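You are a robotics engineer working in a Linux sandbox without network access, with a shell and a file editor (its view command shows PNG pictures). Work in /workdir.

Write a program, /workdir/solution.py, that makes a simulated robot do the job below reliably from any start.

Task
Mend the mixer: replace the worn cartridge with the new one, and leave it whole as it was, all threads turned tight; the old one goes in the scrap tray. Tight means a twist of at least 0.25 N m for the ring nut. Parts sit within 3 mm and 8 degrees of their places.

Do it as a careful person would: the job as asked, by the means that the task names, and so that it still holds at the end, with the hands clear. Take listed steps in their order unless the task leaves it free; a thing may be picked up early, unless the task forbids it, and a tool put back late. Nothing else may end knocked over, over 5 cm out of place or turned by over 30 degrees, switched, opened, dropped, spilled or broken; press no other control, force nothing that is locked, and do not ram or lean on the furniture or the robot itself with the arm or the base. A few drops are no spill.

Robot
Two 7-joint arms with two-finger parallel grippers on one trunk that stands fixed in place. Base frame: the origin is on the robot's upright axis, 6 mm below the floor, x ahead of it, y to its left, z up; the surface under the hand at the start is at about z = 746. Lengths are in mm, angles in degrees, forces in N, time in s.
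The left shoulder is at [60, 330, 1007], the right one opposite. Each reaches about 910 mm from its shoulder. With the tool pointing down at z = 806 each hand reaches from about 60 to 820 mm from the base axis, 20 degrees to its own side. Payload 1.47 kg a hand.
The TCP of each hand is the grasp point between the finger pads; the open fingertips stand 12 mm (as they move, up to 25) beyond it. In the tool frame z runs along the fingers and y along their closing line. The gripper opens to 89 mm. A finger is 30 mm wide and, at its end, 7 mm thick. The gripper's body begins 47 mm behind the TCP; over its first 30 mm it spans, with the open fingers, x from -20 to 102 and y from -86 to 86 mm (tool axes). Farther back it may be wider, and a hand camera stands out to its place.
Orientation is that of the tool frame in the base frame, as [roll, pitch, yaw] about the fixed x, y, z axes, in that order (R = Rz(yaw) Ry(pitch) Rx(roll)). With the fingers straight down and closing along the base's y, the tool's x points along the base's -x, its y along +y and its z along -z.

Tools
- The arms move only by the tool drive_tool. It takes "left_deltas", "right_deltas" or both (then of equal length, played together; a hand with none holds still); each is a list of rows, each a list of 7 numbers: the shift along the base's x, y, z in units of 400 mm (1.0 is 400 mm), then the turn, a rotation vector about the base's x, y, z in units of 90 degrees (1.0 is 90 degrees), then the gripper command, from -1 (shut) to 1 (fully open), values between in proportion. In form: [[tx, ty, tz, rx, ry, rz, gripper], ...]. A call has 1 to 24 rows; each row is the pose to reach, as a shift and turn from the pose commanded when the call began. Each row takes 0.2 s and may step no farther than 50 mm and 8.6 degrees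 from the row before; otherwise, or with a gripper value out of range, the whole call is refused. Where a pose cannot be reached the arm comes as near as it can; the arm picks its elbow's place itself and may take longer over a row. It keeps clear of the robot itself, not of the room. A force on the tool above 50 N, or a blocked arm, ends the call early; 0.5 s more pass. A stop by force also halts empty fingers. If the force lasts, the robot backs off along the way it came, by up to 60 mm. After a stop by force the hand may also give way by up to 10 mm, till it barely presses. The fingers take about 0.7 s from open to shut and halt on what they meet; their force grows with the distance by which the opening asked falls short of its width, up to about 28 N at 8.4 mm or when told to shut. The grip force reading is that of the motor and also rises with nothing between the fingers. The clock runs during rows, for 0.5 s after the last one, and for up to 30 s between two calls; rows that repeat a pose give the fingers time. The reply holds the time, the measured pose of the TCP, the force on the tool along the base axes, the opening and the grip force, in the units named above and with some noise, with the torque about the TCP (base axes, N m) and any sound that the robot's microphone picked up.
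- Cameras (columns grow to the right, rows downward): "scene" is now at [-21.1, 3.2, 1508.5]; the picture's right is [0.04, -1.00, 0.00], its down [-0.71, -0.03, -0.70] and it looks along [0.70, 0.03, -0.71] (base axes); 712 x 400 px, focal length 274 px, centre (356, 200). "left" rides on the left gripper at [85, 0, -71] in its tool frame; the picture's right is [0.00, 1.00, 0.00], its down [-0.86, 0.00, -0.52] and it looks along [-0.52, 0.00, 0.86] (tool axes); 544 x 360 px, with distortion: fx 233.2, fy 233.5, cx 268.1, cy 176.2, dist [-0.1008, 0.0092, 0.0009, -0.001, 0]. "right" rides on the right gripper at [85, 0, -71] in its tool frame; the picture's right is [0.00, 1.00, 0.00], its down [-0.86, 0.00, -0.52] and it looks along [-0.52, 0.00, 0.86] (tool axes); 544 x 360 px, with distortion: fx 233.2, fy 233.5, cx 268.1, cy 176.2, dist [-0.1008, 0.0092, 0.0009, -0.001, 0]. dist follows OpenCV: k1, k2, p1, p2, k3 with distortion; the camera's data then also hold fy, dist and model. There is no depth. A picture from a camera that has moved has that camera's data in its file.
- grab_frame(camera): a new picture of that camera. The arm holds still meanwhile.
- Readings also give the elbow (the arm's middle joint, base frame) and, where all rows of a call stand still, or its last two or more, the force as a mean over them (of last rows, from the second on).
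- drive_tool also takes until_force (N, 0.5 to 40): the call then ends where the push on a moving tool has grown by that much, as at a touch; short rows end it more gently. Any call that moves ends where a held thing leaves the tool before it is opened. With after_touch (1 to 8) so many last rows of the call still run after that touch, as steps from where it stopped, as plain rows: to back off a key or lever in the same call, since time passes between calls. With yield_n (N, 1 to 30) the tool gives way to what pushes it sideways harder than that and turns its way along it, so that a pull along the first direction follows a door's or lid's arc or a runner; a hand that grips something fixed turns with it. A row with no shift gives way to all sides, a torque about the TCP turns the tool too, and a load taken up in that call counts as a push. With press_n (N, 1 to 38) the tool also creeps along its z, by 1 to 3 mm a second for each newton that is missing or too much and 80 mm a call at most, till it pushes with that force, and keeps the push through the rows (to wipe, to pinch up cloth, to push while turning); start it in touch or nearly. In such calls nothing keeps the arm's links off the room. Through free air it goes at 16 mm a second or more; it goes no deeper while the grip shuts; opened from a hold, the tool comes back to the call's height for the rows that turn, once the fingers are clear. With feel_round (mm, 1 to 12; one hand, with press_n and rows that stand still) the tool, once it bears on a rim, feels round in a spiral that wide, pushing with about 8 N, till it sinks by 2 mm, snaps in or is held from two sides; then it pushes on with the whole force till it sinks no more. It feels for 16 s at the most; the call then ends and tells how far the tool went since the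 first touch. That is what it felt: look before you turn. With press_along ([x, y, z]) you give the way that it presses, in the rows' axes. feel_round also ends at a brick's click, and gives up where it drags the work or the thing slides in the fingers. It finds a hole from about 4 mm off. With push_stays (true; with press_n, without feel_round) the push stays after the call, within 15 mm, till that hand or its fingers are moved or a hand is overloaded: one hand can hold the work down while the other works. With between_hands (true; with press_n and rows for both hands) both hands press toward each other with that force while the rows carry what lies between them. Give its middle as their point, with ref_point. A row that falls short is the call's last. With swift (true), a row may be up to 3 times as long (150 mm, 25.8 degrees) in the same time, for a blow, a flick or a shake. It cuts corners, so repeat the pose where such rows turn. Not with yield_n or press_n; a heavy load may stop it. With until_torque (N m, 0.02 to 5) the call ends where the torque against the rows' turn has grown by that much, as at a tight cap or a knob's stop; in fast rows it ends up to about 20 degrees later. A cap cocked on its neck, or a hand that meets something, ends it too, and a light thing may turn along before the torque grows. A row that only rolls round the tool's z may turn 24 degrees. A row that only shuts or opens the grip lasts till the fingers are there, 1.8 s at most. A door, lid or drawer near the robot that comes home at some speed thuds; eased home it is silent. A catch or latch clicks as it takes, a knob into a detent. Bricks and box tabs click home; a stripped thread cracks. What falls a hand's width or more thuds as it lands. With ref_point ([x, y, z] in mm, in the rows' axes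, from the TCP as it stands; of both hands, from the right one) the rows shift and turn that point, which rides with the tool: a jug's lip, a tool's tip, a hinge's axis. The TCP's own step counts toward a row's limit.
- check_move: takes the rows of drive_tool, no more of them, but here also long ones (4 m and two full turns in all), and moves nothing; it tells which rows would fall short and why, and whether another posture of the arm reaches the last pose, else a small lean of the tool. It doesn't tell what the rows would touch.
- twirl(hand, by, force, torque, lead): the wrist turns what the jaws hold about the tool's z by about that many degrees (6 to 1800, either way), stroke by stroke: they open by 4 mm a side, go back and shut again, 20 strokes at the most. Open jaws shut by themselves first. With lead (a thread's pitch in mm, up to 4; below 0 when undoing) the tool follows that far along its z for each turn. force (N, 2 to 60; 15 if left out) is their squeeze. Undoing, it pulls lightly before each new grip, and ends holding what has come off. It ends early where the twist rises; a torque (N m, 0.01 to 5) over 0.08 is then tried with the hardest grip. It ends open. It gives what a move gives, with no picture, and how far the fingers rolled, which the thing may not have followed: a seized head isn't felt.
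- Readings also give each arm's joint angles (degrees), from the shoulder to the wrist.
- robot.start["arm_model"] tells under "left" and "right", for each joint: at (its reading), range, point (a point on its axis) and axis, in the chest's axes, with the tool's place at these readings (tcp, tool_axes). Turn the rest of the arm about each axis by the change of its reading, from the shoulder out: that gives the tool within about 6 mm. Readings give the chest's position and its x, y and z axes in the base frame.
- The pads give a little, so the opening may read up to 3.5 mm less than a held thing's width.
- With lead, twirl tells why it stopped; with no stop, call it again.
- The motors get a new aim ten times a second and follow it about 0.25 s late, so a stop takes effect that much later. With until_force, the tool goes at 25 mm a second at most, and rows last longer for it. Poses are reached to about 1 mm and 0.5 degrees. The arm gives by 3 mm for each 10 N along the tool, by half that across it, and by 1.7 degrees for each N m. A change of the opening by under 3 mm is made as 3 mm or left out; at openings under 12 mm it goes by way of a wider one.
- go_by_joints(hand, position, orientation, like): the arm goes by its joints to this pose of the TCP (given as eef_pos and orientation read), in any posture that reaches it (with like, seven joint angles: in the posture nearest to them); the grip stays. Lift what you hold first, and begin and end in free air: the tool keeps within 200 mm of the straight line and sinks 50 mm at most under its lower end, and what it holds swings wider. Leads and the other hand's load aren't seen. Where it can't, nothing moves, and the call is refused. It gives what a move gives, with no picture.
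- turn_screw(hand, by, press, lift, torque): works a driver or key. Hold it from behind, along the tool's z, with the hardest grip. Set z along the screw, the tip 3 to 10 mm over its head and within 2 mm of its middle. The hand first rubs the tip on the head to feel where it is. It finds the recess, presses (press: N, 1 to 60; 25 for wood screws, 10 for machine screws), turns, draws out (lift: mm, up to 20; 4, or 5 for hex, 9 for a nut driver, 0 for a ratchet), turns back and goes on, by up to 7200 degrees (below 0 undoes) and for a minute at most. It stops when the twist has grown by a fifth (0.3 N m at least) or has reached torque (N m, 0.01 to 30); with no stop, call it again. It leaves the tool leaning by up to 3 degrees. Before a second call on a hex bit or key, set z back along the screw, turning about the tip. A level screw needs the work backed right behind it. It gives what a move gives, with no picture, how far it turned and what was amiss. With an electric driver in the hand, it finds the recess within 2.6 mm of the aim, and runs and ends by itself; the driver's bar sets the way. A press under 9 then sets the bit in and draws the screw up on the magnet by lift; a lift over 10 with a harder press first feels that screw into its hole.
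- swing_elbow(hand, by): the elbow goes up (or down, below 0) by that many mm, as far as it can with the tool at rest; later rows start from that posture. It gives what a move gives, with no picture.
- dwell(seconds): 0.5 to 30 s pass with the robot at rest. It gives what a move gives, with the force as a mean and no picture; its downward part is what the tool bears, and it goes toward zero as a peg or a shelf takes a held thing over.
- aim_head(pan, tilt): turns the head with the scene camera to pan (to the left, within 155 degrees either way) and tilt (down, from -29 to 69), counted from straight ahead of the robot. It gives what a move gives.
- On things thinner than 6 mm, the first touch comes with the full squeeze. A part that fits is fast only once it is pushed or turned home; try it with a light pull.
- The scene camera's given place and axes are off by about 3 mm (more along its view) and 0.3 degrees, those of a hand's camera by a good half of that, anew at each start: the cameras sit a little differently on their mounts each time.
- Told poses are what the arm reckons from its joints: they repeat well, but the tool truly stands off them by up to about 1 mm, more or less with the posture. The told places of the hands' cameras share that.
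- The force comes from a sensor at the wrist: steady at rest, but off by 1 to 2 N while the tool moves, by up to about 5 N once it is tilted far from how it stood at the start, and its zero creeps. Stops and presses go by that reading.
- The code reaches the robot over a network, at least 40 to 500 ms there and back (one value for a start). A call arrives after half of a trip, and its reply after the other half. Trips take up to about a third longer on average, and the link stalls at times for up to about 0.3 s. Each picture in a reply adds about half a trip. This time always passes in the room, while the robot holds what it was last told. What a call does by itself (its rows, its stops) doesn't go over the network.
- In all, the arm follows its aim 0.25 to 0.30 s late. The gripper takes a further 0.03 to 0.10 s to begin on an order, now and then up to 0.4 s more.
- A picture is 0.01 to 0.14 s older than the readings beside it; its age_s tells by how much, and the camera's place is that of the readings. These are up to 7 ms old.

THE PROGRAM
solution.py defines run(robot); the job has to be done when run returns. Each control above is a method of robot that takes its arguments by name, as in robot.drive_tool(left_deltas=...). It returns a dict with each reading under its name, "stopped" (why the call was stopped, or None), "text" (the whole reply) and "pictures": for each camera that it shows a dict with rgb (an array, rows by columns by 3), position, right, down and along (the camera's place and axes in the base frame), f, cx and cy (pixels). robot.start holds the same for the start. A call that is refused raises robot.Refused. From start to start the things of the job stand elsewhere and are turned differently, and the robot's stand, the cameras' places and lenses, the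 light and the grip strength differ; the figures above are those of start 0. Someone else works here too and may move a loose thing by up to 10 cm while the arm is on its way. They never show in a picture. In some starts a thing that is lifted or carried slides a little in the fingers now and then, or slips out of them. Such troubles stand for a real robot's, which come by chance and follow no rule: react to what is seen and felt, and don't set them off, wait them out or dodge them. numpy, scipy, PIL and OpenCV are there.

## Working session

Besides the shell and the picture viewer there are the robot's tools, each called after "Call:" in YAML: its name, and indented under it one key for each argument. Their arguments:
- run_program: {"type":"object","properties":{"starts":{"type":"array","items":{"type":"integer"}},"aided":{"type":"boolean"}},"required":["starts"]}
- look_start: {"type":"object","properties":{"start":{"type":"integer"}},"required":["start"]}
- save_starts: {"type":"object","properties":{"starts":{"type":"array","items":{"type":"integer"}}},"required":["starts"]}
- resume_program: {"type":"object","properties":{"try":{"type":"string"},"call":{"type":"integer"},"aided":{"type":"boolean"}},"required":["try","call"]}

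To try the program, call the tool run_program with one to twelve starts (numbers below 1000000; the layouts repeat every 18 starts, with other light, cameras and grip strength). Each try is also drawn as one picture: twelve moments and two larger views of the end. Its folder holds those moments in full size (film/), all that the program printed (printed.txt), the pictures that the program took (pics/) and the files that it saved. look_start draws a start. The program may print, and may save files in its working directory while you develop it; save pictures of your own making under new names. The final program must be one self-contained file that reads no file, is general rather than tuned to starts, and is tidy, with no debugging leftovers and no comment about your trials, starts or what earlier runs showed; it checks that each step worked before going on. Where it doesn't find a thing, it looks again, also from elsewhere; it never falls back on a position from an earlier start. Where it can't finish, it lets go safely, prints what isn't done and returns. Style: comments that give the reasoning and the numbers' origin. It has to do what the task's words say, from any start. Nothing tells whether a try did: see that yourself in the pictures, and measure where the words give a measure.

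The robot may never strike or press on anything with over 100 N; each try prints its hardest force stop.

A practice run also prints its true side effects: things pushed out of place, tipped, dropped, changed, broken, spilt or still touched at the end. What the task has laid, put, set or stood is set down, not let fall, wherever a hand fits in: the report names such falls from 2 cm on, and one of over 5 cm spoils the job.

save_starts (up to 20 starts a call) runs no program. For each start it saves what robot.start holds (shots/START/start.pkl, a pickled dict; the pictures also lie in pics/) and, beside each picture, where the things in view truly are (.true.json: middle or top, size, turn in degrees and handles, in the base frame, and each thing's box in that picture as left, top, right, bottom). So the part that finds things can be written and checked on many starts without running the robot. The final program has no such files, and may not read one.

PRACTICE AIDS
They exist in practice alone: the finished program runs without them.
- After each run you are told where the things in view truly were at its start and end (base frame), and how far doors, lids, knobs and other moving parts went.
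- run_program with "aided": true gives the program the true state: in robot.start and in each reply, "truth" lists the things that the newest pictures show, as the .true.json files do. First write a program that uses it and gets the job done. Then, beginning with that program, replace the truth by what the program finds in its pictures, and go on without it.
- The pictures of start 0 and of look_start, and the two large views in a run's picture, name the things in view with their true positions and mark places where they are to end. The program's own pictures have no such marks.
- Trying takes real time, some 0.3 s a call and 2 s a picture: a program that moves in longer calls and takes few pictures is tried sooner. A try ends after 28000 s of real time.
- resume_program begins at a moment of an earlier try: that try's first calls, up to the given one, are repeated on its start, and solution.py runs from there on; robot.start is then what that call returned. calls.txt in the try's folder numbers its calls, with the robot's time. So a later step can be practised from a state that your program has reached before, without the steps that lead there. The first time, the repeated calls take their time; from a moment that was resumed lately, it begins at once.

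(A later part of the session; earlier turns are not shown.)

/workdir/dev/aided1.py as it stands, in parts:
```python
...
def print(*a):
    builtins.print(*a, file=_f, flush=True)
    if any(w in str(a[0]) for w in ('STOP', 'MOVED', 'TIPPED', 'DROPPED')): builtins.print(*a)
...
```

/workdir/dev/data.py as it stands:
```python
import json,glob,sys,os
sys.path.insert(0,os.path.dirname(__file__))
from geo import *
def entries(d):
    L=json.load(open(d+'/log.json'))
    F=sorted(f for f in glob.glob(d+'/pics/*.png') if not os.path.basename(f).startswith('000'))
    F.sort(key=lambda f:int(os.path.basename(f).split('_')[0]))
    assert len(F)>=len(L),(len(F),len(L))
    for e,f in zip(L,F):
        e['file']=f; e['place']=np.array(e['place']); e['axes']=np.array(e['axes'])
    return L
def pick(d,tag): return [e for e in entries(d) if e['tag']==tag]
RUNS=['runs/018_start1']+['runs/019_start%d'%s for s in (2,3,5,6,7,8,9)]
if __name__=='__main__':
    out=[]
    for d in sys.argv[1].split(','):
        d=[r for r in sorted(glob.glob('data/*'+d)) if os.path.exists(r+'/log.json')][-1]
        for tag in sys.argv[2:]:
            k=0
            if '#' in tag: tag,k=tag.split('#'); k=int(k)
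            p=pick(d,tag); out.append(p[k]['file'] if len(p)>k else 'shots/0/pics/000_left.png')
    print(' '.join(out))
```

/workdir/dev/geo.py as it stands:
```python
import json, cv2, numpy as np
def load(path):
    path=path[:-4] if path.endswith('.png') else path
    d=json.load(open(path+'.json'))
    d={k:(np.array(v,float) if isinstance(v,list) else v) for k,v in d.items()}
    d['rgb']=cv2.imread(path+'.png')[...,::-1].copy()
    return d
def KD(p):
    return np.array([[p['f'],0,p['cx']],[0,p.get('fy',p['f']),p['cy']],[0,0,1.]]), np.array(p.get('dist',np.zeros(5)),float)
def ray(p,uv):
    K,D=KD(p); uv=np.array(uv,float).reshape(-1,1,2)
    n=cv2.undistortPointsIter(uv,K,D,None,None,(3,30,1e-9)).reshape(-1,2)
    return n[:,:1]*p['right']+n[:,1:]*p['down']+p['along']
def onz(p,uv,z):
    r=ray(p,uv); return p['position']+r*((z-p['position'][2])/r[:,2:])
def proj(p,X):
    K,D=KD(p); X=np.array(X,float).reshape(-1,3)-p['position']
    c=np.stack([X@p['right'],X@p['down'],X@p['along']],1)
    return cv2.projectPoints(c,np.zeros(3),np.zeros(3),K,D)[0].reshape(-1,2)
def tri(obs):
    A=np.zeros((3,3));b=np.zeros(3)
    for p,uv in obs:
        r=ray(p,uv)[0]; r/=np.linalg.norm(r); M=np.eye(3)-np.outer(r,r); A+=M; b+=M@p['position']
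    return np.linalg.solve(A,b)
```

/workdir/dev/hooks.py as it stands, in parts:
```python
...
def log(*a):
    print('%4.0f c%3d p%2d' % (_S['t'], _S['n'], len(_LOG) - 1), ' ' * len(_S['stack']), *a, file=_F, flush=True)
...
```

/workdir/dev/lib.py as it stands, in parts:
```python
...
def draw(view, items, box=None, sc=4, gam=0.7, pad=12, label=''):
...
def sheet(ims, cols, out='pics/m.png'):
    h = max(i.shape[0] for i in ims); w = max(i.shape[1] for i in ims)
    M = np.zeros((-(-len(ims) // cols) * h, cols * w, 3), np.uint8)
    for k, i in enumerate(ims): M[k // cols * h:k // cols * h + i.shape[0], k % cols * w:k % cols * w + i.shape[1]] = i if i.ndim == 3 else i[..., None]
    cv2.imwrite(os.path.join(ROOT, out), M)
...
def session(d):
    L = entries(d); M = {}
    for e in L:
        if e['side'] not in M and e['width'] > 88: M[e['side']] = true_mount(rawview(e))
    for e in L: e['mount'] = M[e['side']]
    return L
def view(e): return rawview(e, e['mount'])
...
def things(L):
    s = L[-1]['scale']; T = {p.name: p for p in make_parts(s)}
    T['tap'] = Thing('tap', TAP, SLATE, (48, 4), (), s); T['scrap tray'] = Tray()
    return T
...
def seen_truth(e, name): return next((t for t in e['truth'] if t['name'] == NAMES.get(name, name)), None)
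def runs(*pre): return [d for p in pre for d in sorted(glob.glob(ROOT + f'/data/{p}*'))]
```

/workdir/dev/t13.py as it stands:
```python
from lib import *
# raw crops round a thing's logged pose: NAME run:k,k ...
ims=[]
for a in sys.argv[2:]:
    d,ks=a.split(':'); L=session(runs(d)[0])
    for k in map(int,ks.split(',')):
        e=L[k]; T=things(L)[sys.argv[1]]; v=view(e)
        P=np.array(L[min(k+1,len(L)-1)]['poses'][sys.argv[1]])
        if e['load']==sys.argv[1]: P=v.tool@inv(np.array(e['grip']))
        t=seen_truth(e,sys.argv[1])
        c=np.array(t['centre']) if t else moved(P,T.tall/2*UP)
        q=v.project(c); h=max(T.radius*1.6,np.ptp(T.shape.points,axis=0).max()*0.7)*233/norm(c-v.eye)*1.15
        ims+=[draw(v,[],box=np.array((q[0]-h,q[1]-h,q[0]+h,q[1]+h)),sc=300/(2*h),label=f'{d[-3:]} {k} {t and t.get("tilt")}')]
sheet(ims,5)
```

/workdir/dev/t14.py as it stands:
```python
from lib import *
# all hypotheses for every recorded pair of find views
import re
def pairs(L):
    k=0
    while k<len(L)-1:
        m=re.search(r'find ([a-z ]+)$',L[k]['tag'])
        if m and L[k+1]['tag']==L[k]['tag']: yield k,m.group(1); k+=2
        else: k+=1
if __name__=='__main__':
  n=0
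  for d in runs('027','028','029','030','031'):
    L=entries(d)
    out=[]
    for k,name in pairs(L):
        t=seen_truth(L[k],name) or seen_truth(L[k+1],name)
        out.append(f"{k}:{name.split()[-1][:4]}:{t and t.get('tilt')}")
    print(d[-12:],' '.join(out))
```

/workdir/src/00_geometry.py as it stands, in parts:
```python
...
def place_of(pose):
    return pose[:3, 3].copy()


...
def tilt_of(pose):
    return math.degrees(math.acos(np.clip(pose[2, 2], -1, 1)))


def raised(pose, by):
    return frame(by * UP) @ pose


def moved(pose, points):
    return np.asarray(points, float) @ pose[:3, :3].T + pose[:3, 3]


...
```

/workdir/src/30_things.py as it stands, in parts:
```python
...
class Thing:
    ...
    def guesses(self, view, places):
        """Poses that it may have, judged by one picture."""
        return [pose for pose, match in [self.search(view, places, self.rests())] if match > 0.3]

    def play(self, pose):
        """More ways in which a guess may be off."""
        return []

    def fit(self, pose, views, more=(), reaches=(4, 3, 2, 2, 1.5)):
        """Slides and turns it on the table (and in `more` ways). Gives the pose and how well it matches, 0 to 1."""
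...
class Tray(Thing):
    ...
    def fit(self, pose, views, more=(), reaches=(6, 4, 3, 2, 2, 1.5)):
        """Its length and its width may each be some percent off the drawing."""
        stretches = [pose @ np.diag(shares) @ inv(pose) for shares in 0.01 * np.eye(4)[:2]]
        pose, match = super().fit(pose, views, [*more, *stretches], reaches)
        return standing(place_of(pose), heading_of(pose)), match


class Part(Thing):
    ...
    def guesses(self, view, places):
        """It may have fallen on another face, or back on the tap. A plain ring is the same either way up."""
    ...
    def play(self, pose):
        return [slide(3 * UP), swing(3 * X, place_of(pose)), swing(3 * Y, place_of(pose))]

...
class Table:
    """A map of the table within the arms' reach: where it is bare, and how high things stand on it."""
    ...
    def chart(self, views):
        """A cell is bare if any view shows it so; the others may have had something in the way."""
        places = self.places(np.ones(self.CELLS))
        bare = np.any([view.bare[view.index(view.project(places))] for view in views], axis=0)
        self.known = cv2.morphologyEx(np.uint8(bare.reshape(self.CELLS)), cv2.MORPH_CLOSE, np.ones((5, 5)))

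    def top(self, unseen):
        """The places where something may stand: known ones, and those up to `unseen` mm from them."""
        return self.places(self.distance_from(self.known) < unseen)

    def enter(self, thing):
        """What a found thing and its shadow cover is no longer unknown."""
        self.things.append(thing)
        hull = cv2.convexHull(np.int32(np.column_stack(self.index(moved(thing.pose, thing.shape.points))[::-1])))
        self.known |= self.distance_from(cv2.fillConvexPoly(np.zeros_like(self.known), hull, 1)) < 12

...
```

```bash
cd /workdir && cat > dev/t15.py <<'E'
from lib import *
from t14 import pairs
class FB(Bench):
    def __init__(self, L, k):
        e=L[k]; self.table=Table(); self.table.level=e['level']; self.T=T=things(L)
        self.table.chart([view(x) for x in L[:6]])
        for n,P in e['poses'].items(): T[n].pose=np.array(P); self.table.enter(T[n])
        self.tap,self.tray=T['tap'],T['scrap tray']
        for p in T.values():
            if isinstance(p,Part): p.home=raised(self.tap.pose,p.seat)
def err(T,P,t):
    pts=T.shape.points
    return (moved(P,(pts.min(0)+pts.max(0))/2)-t['centre']).round() if t else place_of(P).round()
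if __name__=='__main__':
  ims=[]
  for a in sys.argv[1:]:
    d,ks=a.split(':'); L=session(runs(d)[0]); names=dict(pairs(L))
    for k in map(int,ks.split(',')):
        B=FB(L,k); T=B.T[names[k]]; views=[view(L[k]),view(L[k+1])]; t=seen_truth(L[k],T.name) or seen_truth(L[k+1],T.name)
        print('==',d,k,T.name,t and (t['centre'],t['tilt'],t['yaw']))
        H=[]
        for v in views:
            order=[o for o in views if o is not v]+[v]
            for g in T.guesses(v,B.table.top(12)):
                flat,free=T.fit(g,order),T.fit(g,order,T.play(g))
                low=moved(free[0],T.shape.points)[:,2].min()-B.table.level
                print('  t%3.0f flat %.2f %s | free %.2f t%3.0f low %.1f %s'%(tilt_of(g),flat[1],err(T,flat[0],t),free[1],tilt_of(free[0]),low,err(T,free[0],t)), ['%.2f'%T.fit(free[0],[w])[1] for w in views])
                H+=[flat,free]
        P,m=max(H,key=lambda h:h[1])
        ims+=[draw(v,[(T.shape,P)],sc=3,label=f'{d[-3:]} {k} {m:.2f}',pad=25) for v in views]
  sheet(ims,4)
E
grep -n "find " runs/030_start156/log.txt runs/030_start157/log.txt runs/030_start158/log.txt | cut -d: -f3- | sed 's/  */ /g' | cut -c1-150; python3 dev/t15.py 031_start176:15,35 030_start156:37,41 030_start157:83 030_start158:68 
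```

```text
 172 c 82 p16 find dome None m0.92 [550.7 13.9 780.9] h-179.7 t180.0 ERR [0.7 1.9 2. ] yaw 131.3 truetilt 180 
 247 c114 p21 find dome None m0.90 [ 490. -129.9 780.9] h-179.8 t180.0 
 368 c168 p30 find dome None m0.64 [550.2 -22.9 771. ] h-60.0 t90.0 ERR [0.2 1.6 2. ] yaw 180.0 truetilt 90 
 441 c205 p38 find dome None m0.52 [591.3 62.3 771. ] h-91.0 t90.0 ERR [-213.4 203.2 2. ] yaw -64.0 truetilt 90 
 490 c222 p42 find dome None m0.66 [709.5 56.8 771. ] h-79.9 t90.0 ERR [-98.6 197.4 2. ] yaw -52.9 truetilt 90 (6s cpu)
 173 c 85 p16 find dome None m0.81 [619.3 263.7 776.8] h-176.6 t180.0 
 282 c136 p25 find dome None m0.86 [486.4 168.2 776.8] h163.0 t180.0 
 386 c187 p34 find dome None m0.83 [411.7 105.7 776.8] h-176.4 t180.0 
 491 c238 p43 find dome None m0.73 [706.4 195.1 824.4] h-176.6 t0.0 ERR [ 0.4 0.1 -0.6] yaw 165.4 truetilt 0 (4s cpu)
 575 c294 p50 find lever None m0.67 [661.4 366.2 740.9] h60.8 t0.0 ERR [-0.3 -1.2 0.4] yaw 0.8 truetilt 0 (23s cpu)
 635 c316 p54 find lever None m0.74 [490.1 350.3 768.6] h24.5 t180.0 ERR [-0.3 -1.6 1. ] yaw 179.5 truetilt 177 (9s cpu)
 763 c376 p64 find lever None m0.83 [655.6 111.2 769.2] h21.4 t168.9 ERR [-0.2 -0.8 1.1] yaw 179.4 truetilt 165 (18s cpu)
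 884 c428 p73 find lever None m0.85 [589.2 137.3 766. ] h-1.5 t170.1 ERR [ 0.5 -1.4 -0.4] yaw 179.5 truetilt 172 (15s cpu)
1026 c490 p84 find lever None m0.70 [692. 99.2 768.6] h-61.4 t180.0 ERR [-1. 1.5 1. ] yaw 178.6 truetilt 177 (29s cpu)
 166 c 80 p16 find dome None m0.74 [783.3 296.5 764.9] h-173.1 t180.0 ERR [-0.7 1.5 0.1] yaw 39.9 truetilt 180 
 281 c134 p25 find dome None m0.93 [514.5 63.8 764.9] h155.3 t180.0 ERR [-0.5 1.8 0.1] yaw -90.7 truetilt 180 
 383 c188 p34 find dome None m0.73 [703.9 5.1 731.2] h-173.1 t0.0 ERR [-1.1 2.1 0.1] yaw -70.1 truetilt 0 
 415 c208 p38 find dome None m0.76 [718.9 103.9 809.6] h-173.0 t0.0 ERR [-0.1 0.9 -0.6] yaw -65.0 truetilt 0 (4s cpu)
 478 c252 p44 find lever None m0.85 [733.2 224.9 752.4] h-24.3 t175.2 ERR [-0.7 1.4 -2. ] yaw 179.7 truetilt 177 (26s cpu)
 602 c301 p53 find lever None m0.75 [547.2 -38.7 731.2] h115.6 t0.0 ERR [-0.6 1.1 -0.1] yaw 0.6 truetilt 0 (21s cpu)
 648 c318 p57 find lever None m0.77 [ 552.4 -123.4 731.2] h-109.9 t0.0 ERR [ 0. 2.8 -0.1] yaw 0.1 truetilt 0 (23s cpu)
 700 c338 p61 find lever None m0.85 [ 673.8 -182.9 731.2] h123.3 t0.0 ERR [ 0.7 1. -0.1] yaw -0.7 truetilt 0 (24s cpu)
 792 c376 p69 find lever None m0.67 [873.2 -38.2 750.8] h-12.8 t90.0 ERR [ 366.7 -243.9 4. ] yaw 70.2 truetilt 177 (24s cpu)
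== 031_start176 15 ring nut None
  t  0 flat 0.68 [500.  82. 731.] | free 0.80 t  2 low -6.8 [501.  82. 725.] ['0.75', '0.81']
  t 90 flat 0.28 [497.  73. 753.] | free 0.30 t 91 low 2.8 [497.  73. 756.] ['0.38', '0.19']
  t180 flat 0.70 [500.  81. 745.] | free 0.66 t176 low -0.6 [500.  81. 746.] ['0.69', '0.64']
  t  0 flat 0.69 [500.  82. 731.] | free 0.82 t  2 low -6.8 [501.  82. 725.] ['0.76', '0.80']
  t 90 flat 0.35 [494.  81. 753.] | free 0.34 t 92 low -1.5 [495.  81. 752.] ['0.34', '0.41']
  t180 flat 0.69 [500.  81. 745.] | free 0.65 t176 low -0.5 [500.  81. 746.] ['0.67', '0.64']
== 031_start176 35 ring nut ([497.0, 81.0, 738.0], 180, -44.0)
  t  0 flat 0.68 [-0. -1.  0.] | free 0.84 t  1 low -5.4 [ 0. -1. -5.] ['0.85', '0.83']
  t 90 flat 0.35 [ -2. -13.  15.] | free 0.31 t 89 low 3.3 [ -2. -14.  18.] ['0.46', '0.24']
  t180 flat 0.71 [-0. -1.  0.] | free 0.71 t176 low 1.6 [ 0. -1.  3.] ['0.71', '0.72']
  t  0 flat 0.69 [-0. -0.  0.] | free 0.82 t  1 low -5.4 [ 0. -1. -5.] ['0.83', '0.80']
  t 90 flat 0.30 [-1. 11. 15.] | free 0.28 t 89 low -1.5 [-1. 11. 14.] ['0.22', '0.44']
  t180 flat 0.71 [-0. -1.  0.] | free 0.71 t176 low 1.4 [ 0. -1.  3.] ['0.71', '0.71']
== 030_start156 37 dome ([805.0, -123.0, 769.0], 90, 63.0)
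  t  0 flat 0.36 [-124.  202.   -6.] | free 0.38 t  3 low 1.5 [-125.  201.   -3.] ['0.41', '0.34']
  t 90 flat 0.40 [-113.  200.    2.] | free 0.44 t 90 low -3.4 [-111.  201.   -1.] ['0.57', '0.19']
  t180 flat 0.23 [-140.  186.   -6.] | free 0.26 t177 low -1.4 [-140.  187.   -7.] ['0.34', '0.18']
  t  0 flat 0.27 [-146.  350.   -6.] | free 0.34 t  2 low -7.7 [-141.  354.  -13.] ['0.33', '0.37']
  t 90 flat 0.61 [ 78. 393.   2.] | free 0.69 t 93 low 0.2 [ 81. 392.   2.] ['0.00', '0.65']
  t180 flat 0.30 [ 20. 253.  -6.] | free 0.31 t179 low -0.7 [ 19. 253.  -7.] ['0.21', '0.44']
== 030_start156 41 dome ([805.0, -123.0, 769.0], 90, 63.0)
  t  0 flat 0.49 [  9. 240.  -6.] | free 0.50 t  2 low -1.2 [ 10. 240.  -6.] ['0.48', '0.00']
  t 90 flat 0.64 [-97. 197.   2.] | free 0.64 t 89 low 0.6 [-98. 197.   3.] ['0.65', '0.00']
  t180 flat 0.39 [ 11. 197.  -6.] | free 0.43 t179 low -0.2 [ 12. 196.  -6.] ['0.42', '0.00']
  t  0 flat 0.26 [-147.  354.   -6.] | free 0.38 t  2 low -8.6 [-140.  356.  -14.] ['0.44', '0.36']
  t 90 flat 0.36 [-193.  196.    2.] | free 0.37 t 92 low 0.1 [-194.  196.    2.] ['0.23', '0.47']
== 030_start157 83 lever ([707.0, 72.0, 753.0], 177, -150.0)
  t  0 flat 0.52 [-0.  0.  2.] | free 0.54 t  3 low 0.6 [-1.  1.  5.] ['0.71', '0.55']
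  t 90 flat 0.39 [-6.  4.  5.] | free 0.36 t 89 low -1.5 [-6.  4.  4.] ['0.58', '0.27']
  t180 flat 0.69 [-1.  2.  2.] | free 0.78 t175 low -2.8 [0. 0. 0.] ['0.86', '0.74']
  t  0 flat 0.55 [2. 1. 2.] | free 0.52 t  3 low -0.3 [2. 2. 4.] ['0.70', '0.56']
  t 90 flat 0.41 [6. 1. 5.] | free 0.47 t 91 low -7.8 [ 7. -0. -1.] ['0.46', '0.45']
  t180 flat 0.70 [-1.  2.  2.] | free 0.78 t175 low -2.8 [-0.  0.  0.] ['0.87', '0.74']
== 030_start158 68 lever ([536.0, 213.0, 743.0], 177, 7.0)
  t  0 flat 0.34 [ 268. -171.    1.] | free 0.32 t  5 low -1.1 [ 268. -170.    4.] ['0.44', '0.24']
  t 90 flat 0.66 [ 367. -245.    4.] | free 0.68 t 93 low -0.2 [ 369. -245.    4.] ['0.81', '0.19']
  t180 flat 0.36 [  9. -10.   1.] | free 0.41 t177 low -0.2 [ 8. -8.  1.] ['0.41', '0.39']
  t  0 flat 0.53 [ 3. -0.  1.] | free 0.58 t  9 low -1.3 [ 2. -0.  3.] ['0.49', '0.63']
  t 90 flat 0.30 [166. -54.   4.] | free 0.31 t 90 low 3.5 [166. -54.   9.] ['0.20', '0.44']
  t180 flat 0.57 [-1. -2.  1.] | free 0.69 t175 low -3.1 [-2.  1. -1.] ['0.63', '0.70']
  t  0 flat 0.23 [ 208. -120.  115.] | free 0.25 t  4 low 112.0 [ 208. -120.  114.] ['0.20', '0.30']
```

View /workdir/pics/m.png

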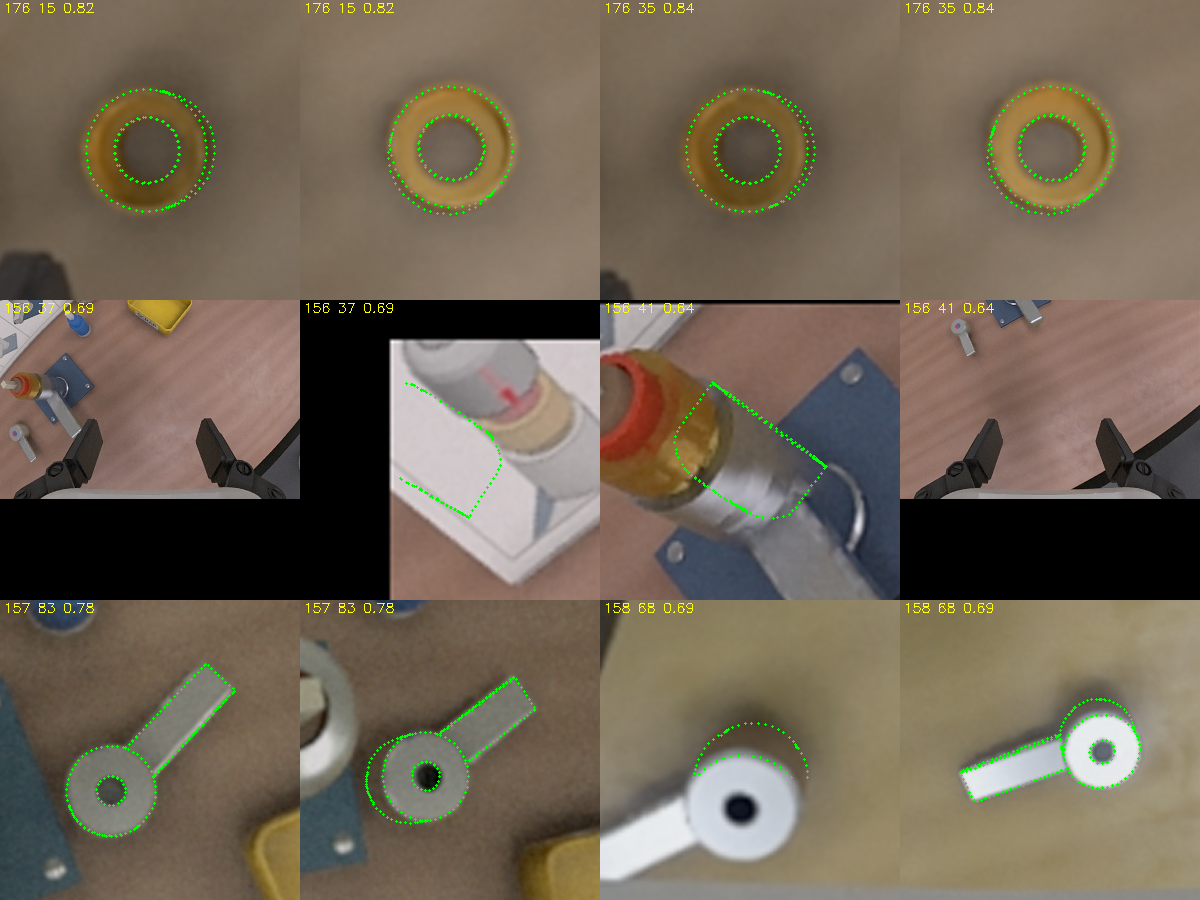

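```bash
cd /workdir && cat > dev/lg.sh <<'E'
# lg.sh run from_call to_call
awk -v a=$2 -v b=$3 '{s=$0; sub(/^ *[0-9]+ c */,"",s); n=s+0; if(n>=a&&n<=b) print}' runs/$1*/log.txt | grep -v "advance \|^.* spot " | sed 's/  */ /g; s/the commanded pose is now.*//; s/truetilt/tt/' | cut -c1-${4:-150}
E
sh dev/lg.sh 031_start178 230 345; echo; sh dev/lg.sh 031_start174 115 160
```

```text
 542 c231 p38 regard stop ring m0.91 d[ 0.7 -0. -0. ] rot[ 0. -0. -0.] ERR [0.6 1.8 1. ] yaw -93.8 tt 90 
 545 c232 p38 sink True gap 15.4 
 547 c235 p39 check stop ring False m0.96 [508.9 96.3 750.5] h-150.0 t90.0 ERR [ 2.2 -1.8 0.5] yaw -180.0 tt 90 
 556 c240 p41 find stop ring None m0.87 [506.4 100.3 750.5] h-150.3 t90.0 ERR [-0.2 2.2 0.5] yaw 179.7 tt 90 
 556 c240 p41 set_down stop ring True 
 556 c240 p41 rearrange stop ring None 
 556 c240 p41 plan stop ring None 
 556 c240 p41 plan stop ring None 
 556 c240 p41 plan stop ring None 
 556 c240 p41 plan stop ring left cost 19 side 180 lean 90 -> [508. 96. 750.5] h-150.3 t90.0 
 564 c243 p42 check stop ring True m0.94 [506. 99.6 750.5] h-150.1 t90.0 ERR [-0.7 1.5 0.5] yaw 179.9 tt 90 
 568 c245 p42 sink False 
 568 c246 p43 check stop ring True m0.95 [505.9 99.3 750.5] h-150.1 t90.0 ERR [-0.8 1.2 0.5] yaw 179.9 tt 90 
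 573 c250 p43 grasp stop ring True dw 1.1 F 27.9 
 573 c250 p43 pick_up stop ring True 
 574 c252 p44 regard stop ring m0.92 d[ 0.8 -0. 0. ] rot[-0. -0. -0.] ERR [0.4 0.8 1. ] yaw -112.6 tt 90 
 577 c253 p44 sink True gap 16.0 
 579 c256 p45 check stop ring True m0.45 [506.6 97.3 750.5] h-159.5 t90.0 ERR [ 0.2 -0.4 0.5] yaw 170.5 tt 90 
 579 c256 p45 set_down stop ring True 
 579 c256 p45 rearrange stop ring None 
 579 c256 p45 plan stop ring None 
 579 c256 p45 plan stop ring None 
 579 c256 p45 plan stop ring None 
 579 c256 p45 plan stop ring left cost 16 side 170 lean 90 -> [505. 102. 750.5] h-159.5 t90.0 
 585 c258 p46 check stop ring True m0.93 [506.1 98.4 750.5] h-151.0 t90.0 ERR [-0.5 1.2 0.5] yaw 179.0 tt 90 
 589 c260 p46 sink False 
 589 c261 p47 check stop ring True m0.95 [506.3 98.3 750.5] h-150.3 t90.0 ERR [-0.4 1.1 0.5] yaw 179.7 tt 90 
 594 c267 p47 grasp stop ring True dw 1.1 F 27.3 
 594 c267 p47 pick_up stop ring True 
 596 c269 p48 regard stop ring m0.93 d[ 0.2 -0. -0. ] rot[ 0. 0. -0.] ERR [0.5 1.4 0.6] yaw -135.6 tt 90 
 598 c270 p48 sink True gap 15.5 
 601 c273 p49 check stop ring True m0.94 [504.4 101.9 750.5] h-159.6 t90.0 ERR [0. 1.2 0.5] yaw 179.4 tt 90 
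 601 c273 p49 set_down stop ring True 
 601 c273 p49 rearrange stop ring None 
 601 c273 p49 plan stop ring None 
 601 c273 p49 plan stop ring None 
 601 c273 p49 plan stop ring None 
 601 c273 p49 plan stop ring left cost 16 side 170 lean 90 -> [505. 102. 750.5] h-159.6 t90.0 
 605 c275 p50 check stop ring True m0.92 [504.4 102.1 750.5] h-159.7 t90.0 ERR [-0. 1.4 0.5] yaw 179.3 tt 90 
 610 c277 p50 sink False 
 610 c278 p51 check stop ring True m0.91 [504.4 101.9 750.5] h-159.1 t90.0 ERR [-0.1 1.2 0.5] yaw 179.9 tt 90 
 613 c281 p51 grasp stop ring True dw 0.9 F 28.0 
 613 c281 p51 pick_up stop ring True 
 614 c283 p52 regard stop ring m0.93 d[-0.1 -0. -0. ] rot[ 0. -0. 0.] ERR [0. 1.1 0.3] yaw -112.3 tt 90 
 617 c284 p52 sink True gap 15.2 
 619 c287 p53 check stop ring True m0.41 [505.2 99.7 750.5] h-155.8 t90.0 ERR [-1.4 4.2 0.5] yaw -176.8 tt 90 
 619 c287 p53 set_down stop ring True 
 619 c287 p53 rearrange stop ring None 
 619 c287 p53 plan stop ring None 
 619 c287 p53 plan stop ring None 
 619 c287 p53 plan stop ring None 
 619 c287 p53 plan stop ring left cost 18 side 170 lean 90 -> [505. 102. 750.5] h174.2 t90.0 
 624 c289 p54 check stop ring True m0.92 [506.2 96.9 750.5] h-159.3 t90.0 ERR [-0.3 1.2 0.5] yaw 179.7 tt 90 
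 628 c291 p54 sink False 
 628 c292 p55 check stop ring True m0.95 [506.5 96.8 750.5] h-159.3 t90.0 ERR [0. 1.2 0.5] yaw 179.7 tt 90 
 632 c296 p55 grasp stop ring True dw 0.9 F 28.3 
 632 c296 p55 pick_up stop ring True 
 635 c298 p56 regard stop ring m0.94 d[ 1.1 -0. -0. ] rot[-0. 0. 0.] ERR [0.7 0.9 1. ] yaw -42.9 tt 90 
 638 c299 p56 sink True gap 15.4 
 640 c302 p57 check stop ring True m0.93 [505. 102.4 750.5] h173.8 t90.0 ERR [0.8 1. 1.5] yaw 179.8 tt 90 
 640 c302 p57 set_down stop ring True 
 640 c302 p57 rearrange stop ring None 
 640 c302 p57 plan stop ring None 
 640 c302 p57 plan stop ring right cost 135 side -170 lean 62 -> [505. 102. 734.9] h146.7 t0.0 
 651 c306 p58 check stop ring True m0.70 [506.2 101. 750.5] h173.6 t90.0 ERR [ 2. -0.5 1.5] yaw 179.6 tt 90 
 655 c308 p58 sink False 
 655 c309 p59 check stop ring True m0.49 [508.2 100.9 750.5] h177.8 t90.0 ERR [ 4. -0.2 1.5] yaw -176.2 tt 90 
 661 c315 p59 grasp stop ring True dw 0.9 F 28.5 
 661 c315 p59 pick_up stop ring True 
 688 c323 p60 regard stop ring m0.77 d[-0.8 0.3 0. ] rot[-0. 0. 0.] ERR [ 0.5 0.3 -1. ] yaw 148.7 tt 1 
 691 c324 p60 sink True gap -1.3 
 693 c327 p61 check stop ring False m0.71 [505.1 101.9 734.9] h146.7 t0.0 ERR [ 0.1 -0.1 0.7] yaw 148.7 tt 0 
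 725 c343 p67 find stop ring None m0.79 [504.3 104.8 734.9] h146.7 t0.0 ERR [-0.7 2.8 0.7] yaw 148.7 tt 0 
 725 c343 p67 set_down stop ring True 
 725 c343 p67 rearrange stop ring None 
 725 c343 p67 plan stop ring left cost 1 side 170 lean 0 -> [699.3 164.7 831.7] h176.7 t0.0 

 317 c115 p16 strain +1 True n7 gone 23.4 peak 14.5 side 1.8 gap 24.5 
 318 c116 p16 take_off worn cartridge True 
 348 c125 p17 regard worn cartridge m0.75 d[ 3.1 -0.2 15.1] rot[-0.2 -1.9 11.4] ERR [ 4.5 -2.2 9. ] yaw 8.7 tt 0 
 352 c128 p17 sink True gap 7.8 
 352 c128 p17 set_down worn cartridge False 
 352 c128 p17 rearrange worn cartridge None 
 352 c128 p17 plan worn cartridge None 
 352 c128 p17 plan worn cartridge left cost 19 side 171 lean 2 -> [433. -39. 744.] h179.8 t0.0 
 358 c130 p18 regard worn cartridge m0.76 d[-3.2 -0.2 5.8] rot[-0.2 0.2 6.8] ERR [ 1.7 -0.4 2.4] yaw 1.2 tt 1 
 362 c132 p18 sink True gap 1.9 
 364 c135 p19 check worn cartridge True m0.69 [433.7 -38.2 744. ] h-91.9 t0.0 ERR [ 2.6 -2.7 1.3] yaw 90.1 tt 0 
 364 c135 p19 set_down worn cartridge True 
 364 c135 p19 rearrange worn cartridge None 
 364 c135 p19 plan worn cartridge right cost 15 side 130 lean 0 -> [ 666.7 -231.8 747.5] h-123.2 t0.0 
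 375 c139 p20 check worn cartridge True m0.72 [433.3 -35.9 744. ] h178.9 t0.0 ERR [0.8 1.2 1.3] yaw 0.9 tt 0 
 375 c139 p20 pick_up worn cartridge False 
 375 c139 p20 plan worn cartridge right cost 15 side -140 lean 0 -> [ 666.7 -231.8 747.5] h146.8 t0.0 
 377 c141 p21 check worn cartridge True m0.76 [433.3 -36. 744. ] h179.2 t0.0 ERR [0.8 1. 1.3] yaw 1.2 tt 0 
 381 c143 p21 sink False 
 381 c144 p22 check worn cartridge True m0.75 [433.2 -36.3 744. ] h-179.0 t0.0 ERR [0.7 0.7 1.3] yaw 3.0 tt 0 
 392 c150 p22 grasp worn cartridge True dw -0.6 F 27.4 
 392 c150 p22 pick_up worn cartridge True 
 399 c153 p23 regard worn cartridge m0.70 d[ 0.8 0. -0. ] rot[0. 0. 2.] ERR [-1.8 1.9 -0.4] yaw -179.1 tt 1 
 399 c153 p23 check scrap tray True m0.73 [ 666.3 -232.7 744. ] h11.5 t0.0 ERR [ 0.3 0.3 14. ] yaw -89.5 tt 0 
 404 c154 p23 sink True gap 2.8 
 404 c155 p24 check scrap tray True m0.73 [ 666.1 -232.6 744. ] h11.4 t0.0 ERR [ 0.1 0.4 14. ] yaw -89.6 tt 0 
 407 c158 p25 check worn cartridge True m0.69 [ 669.4 -231.1 747.5] h-33.9 t0.0 ERR [1.6 0.1 0.8] yaw 2.1 tt 0 
 407 c158 p25 set_down worn cartridge True 
 407 c158 p25 bring worn cartridge None (5s cpu)
 407 c158 p25 plan new cartridge None 
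 407 c158 p25 plan new cartridge right cost 65 side 60 lean 10 -> [433. -39. 744.] h179.8 t0.0 
 411 c160 p26 check new cartridge True m0.84 [744.9 -62.2 744. ] h-36.3 t0.0 ERR [1. 1. 1.3] yaw -1.3 tt 0 
```

```bash
cd /workdir && python3 dev/t15.py 031_start178:62,64,66; python3 dev/t13.py "stop ring" 031_start178:39,45,53,58,59,61,62,63,64,66; cp pics/m.png pics/a.png;  python3 dev/t13.py "worn cartridge" 031_start174:17,18,19,20,23; python3 - <<'E'
import cv2,numpy as np,json
cv2.imwrite('/workdir/pics/m.png',np.vstack([cv2.imread('/workdir/pics/a.png'),cv2.imread('/workdir/pics/m.png')]))
L=json.load(open('/workdir/data/031_start174/log.json')); print([(k,L[k]['width']) for k in (17,18,19)])
E
```

```text
== 031_start178 62 stop ring ([505.0, 102.0, 738.0], 0, 88.0)
[(17, 8.8), (18, 8.8), (19, 35.2)]Traceback (most recent call last):
  File "/workdir/dev/t15.py", line 29, in <module>
    P,m=max(H,key=lambda h:h[1])
        ~~~^^^^^^^^^^^^^^^^^^^^^
ValueError: max() iterable argument is empty
```

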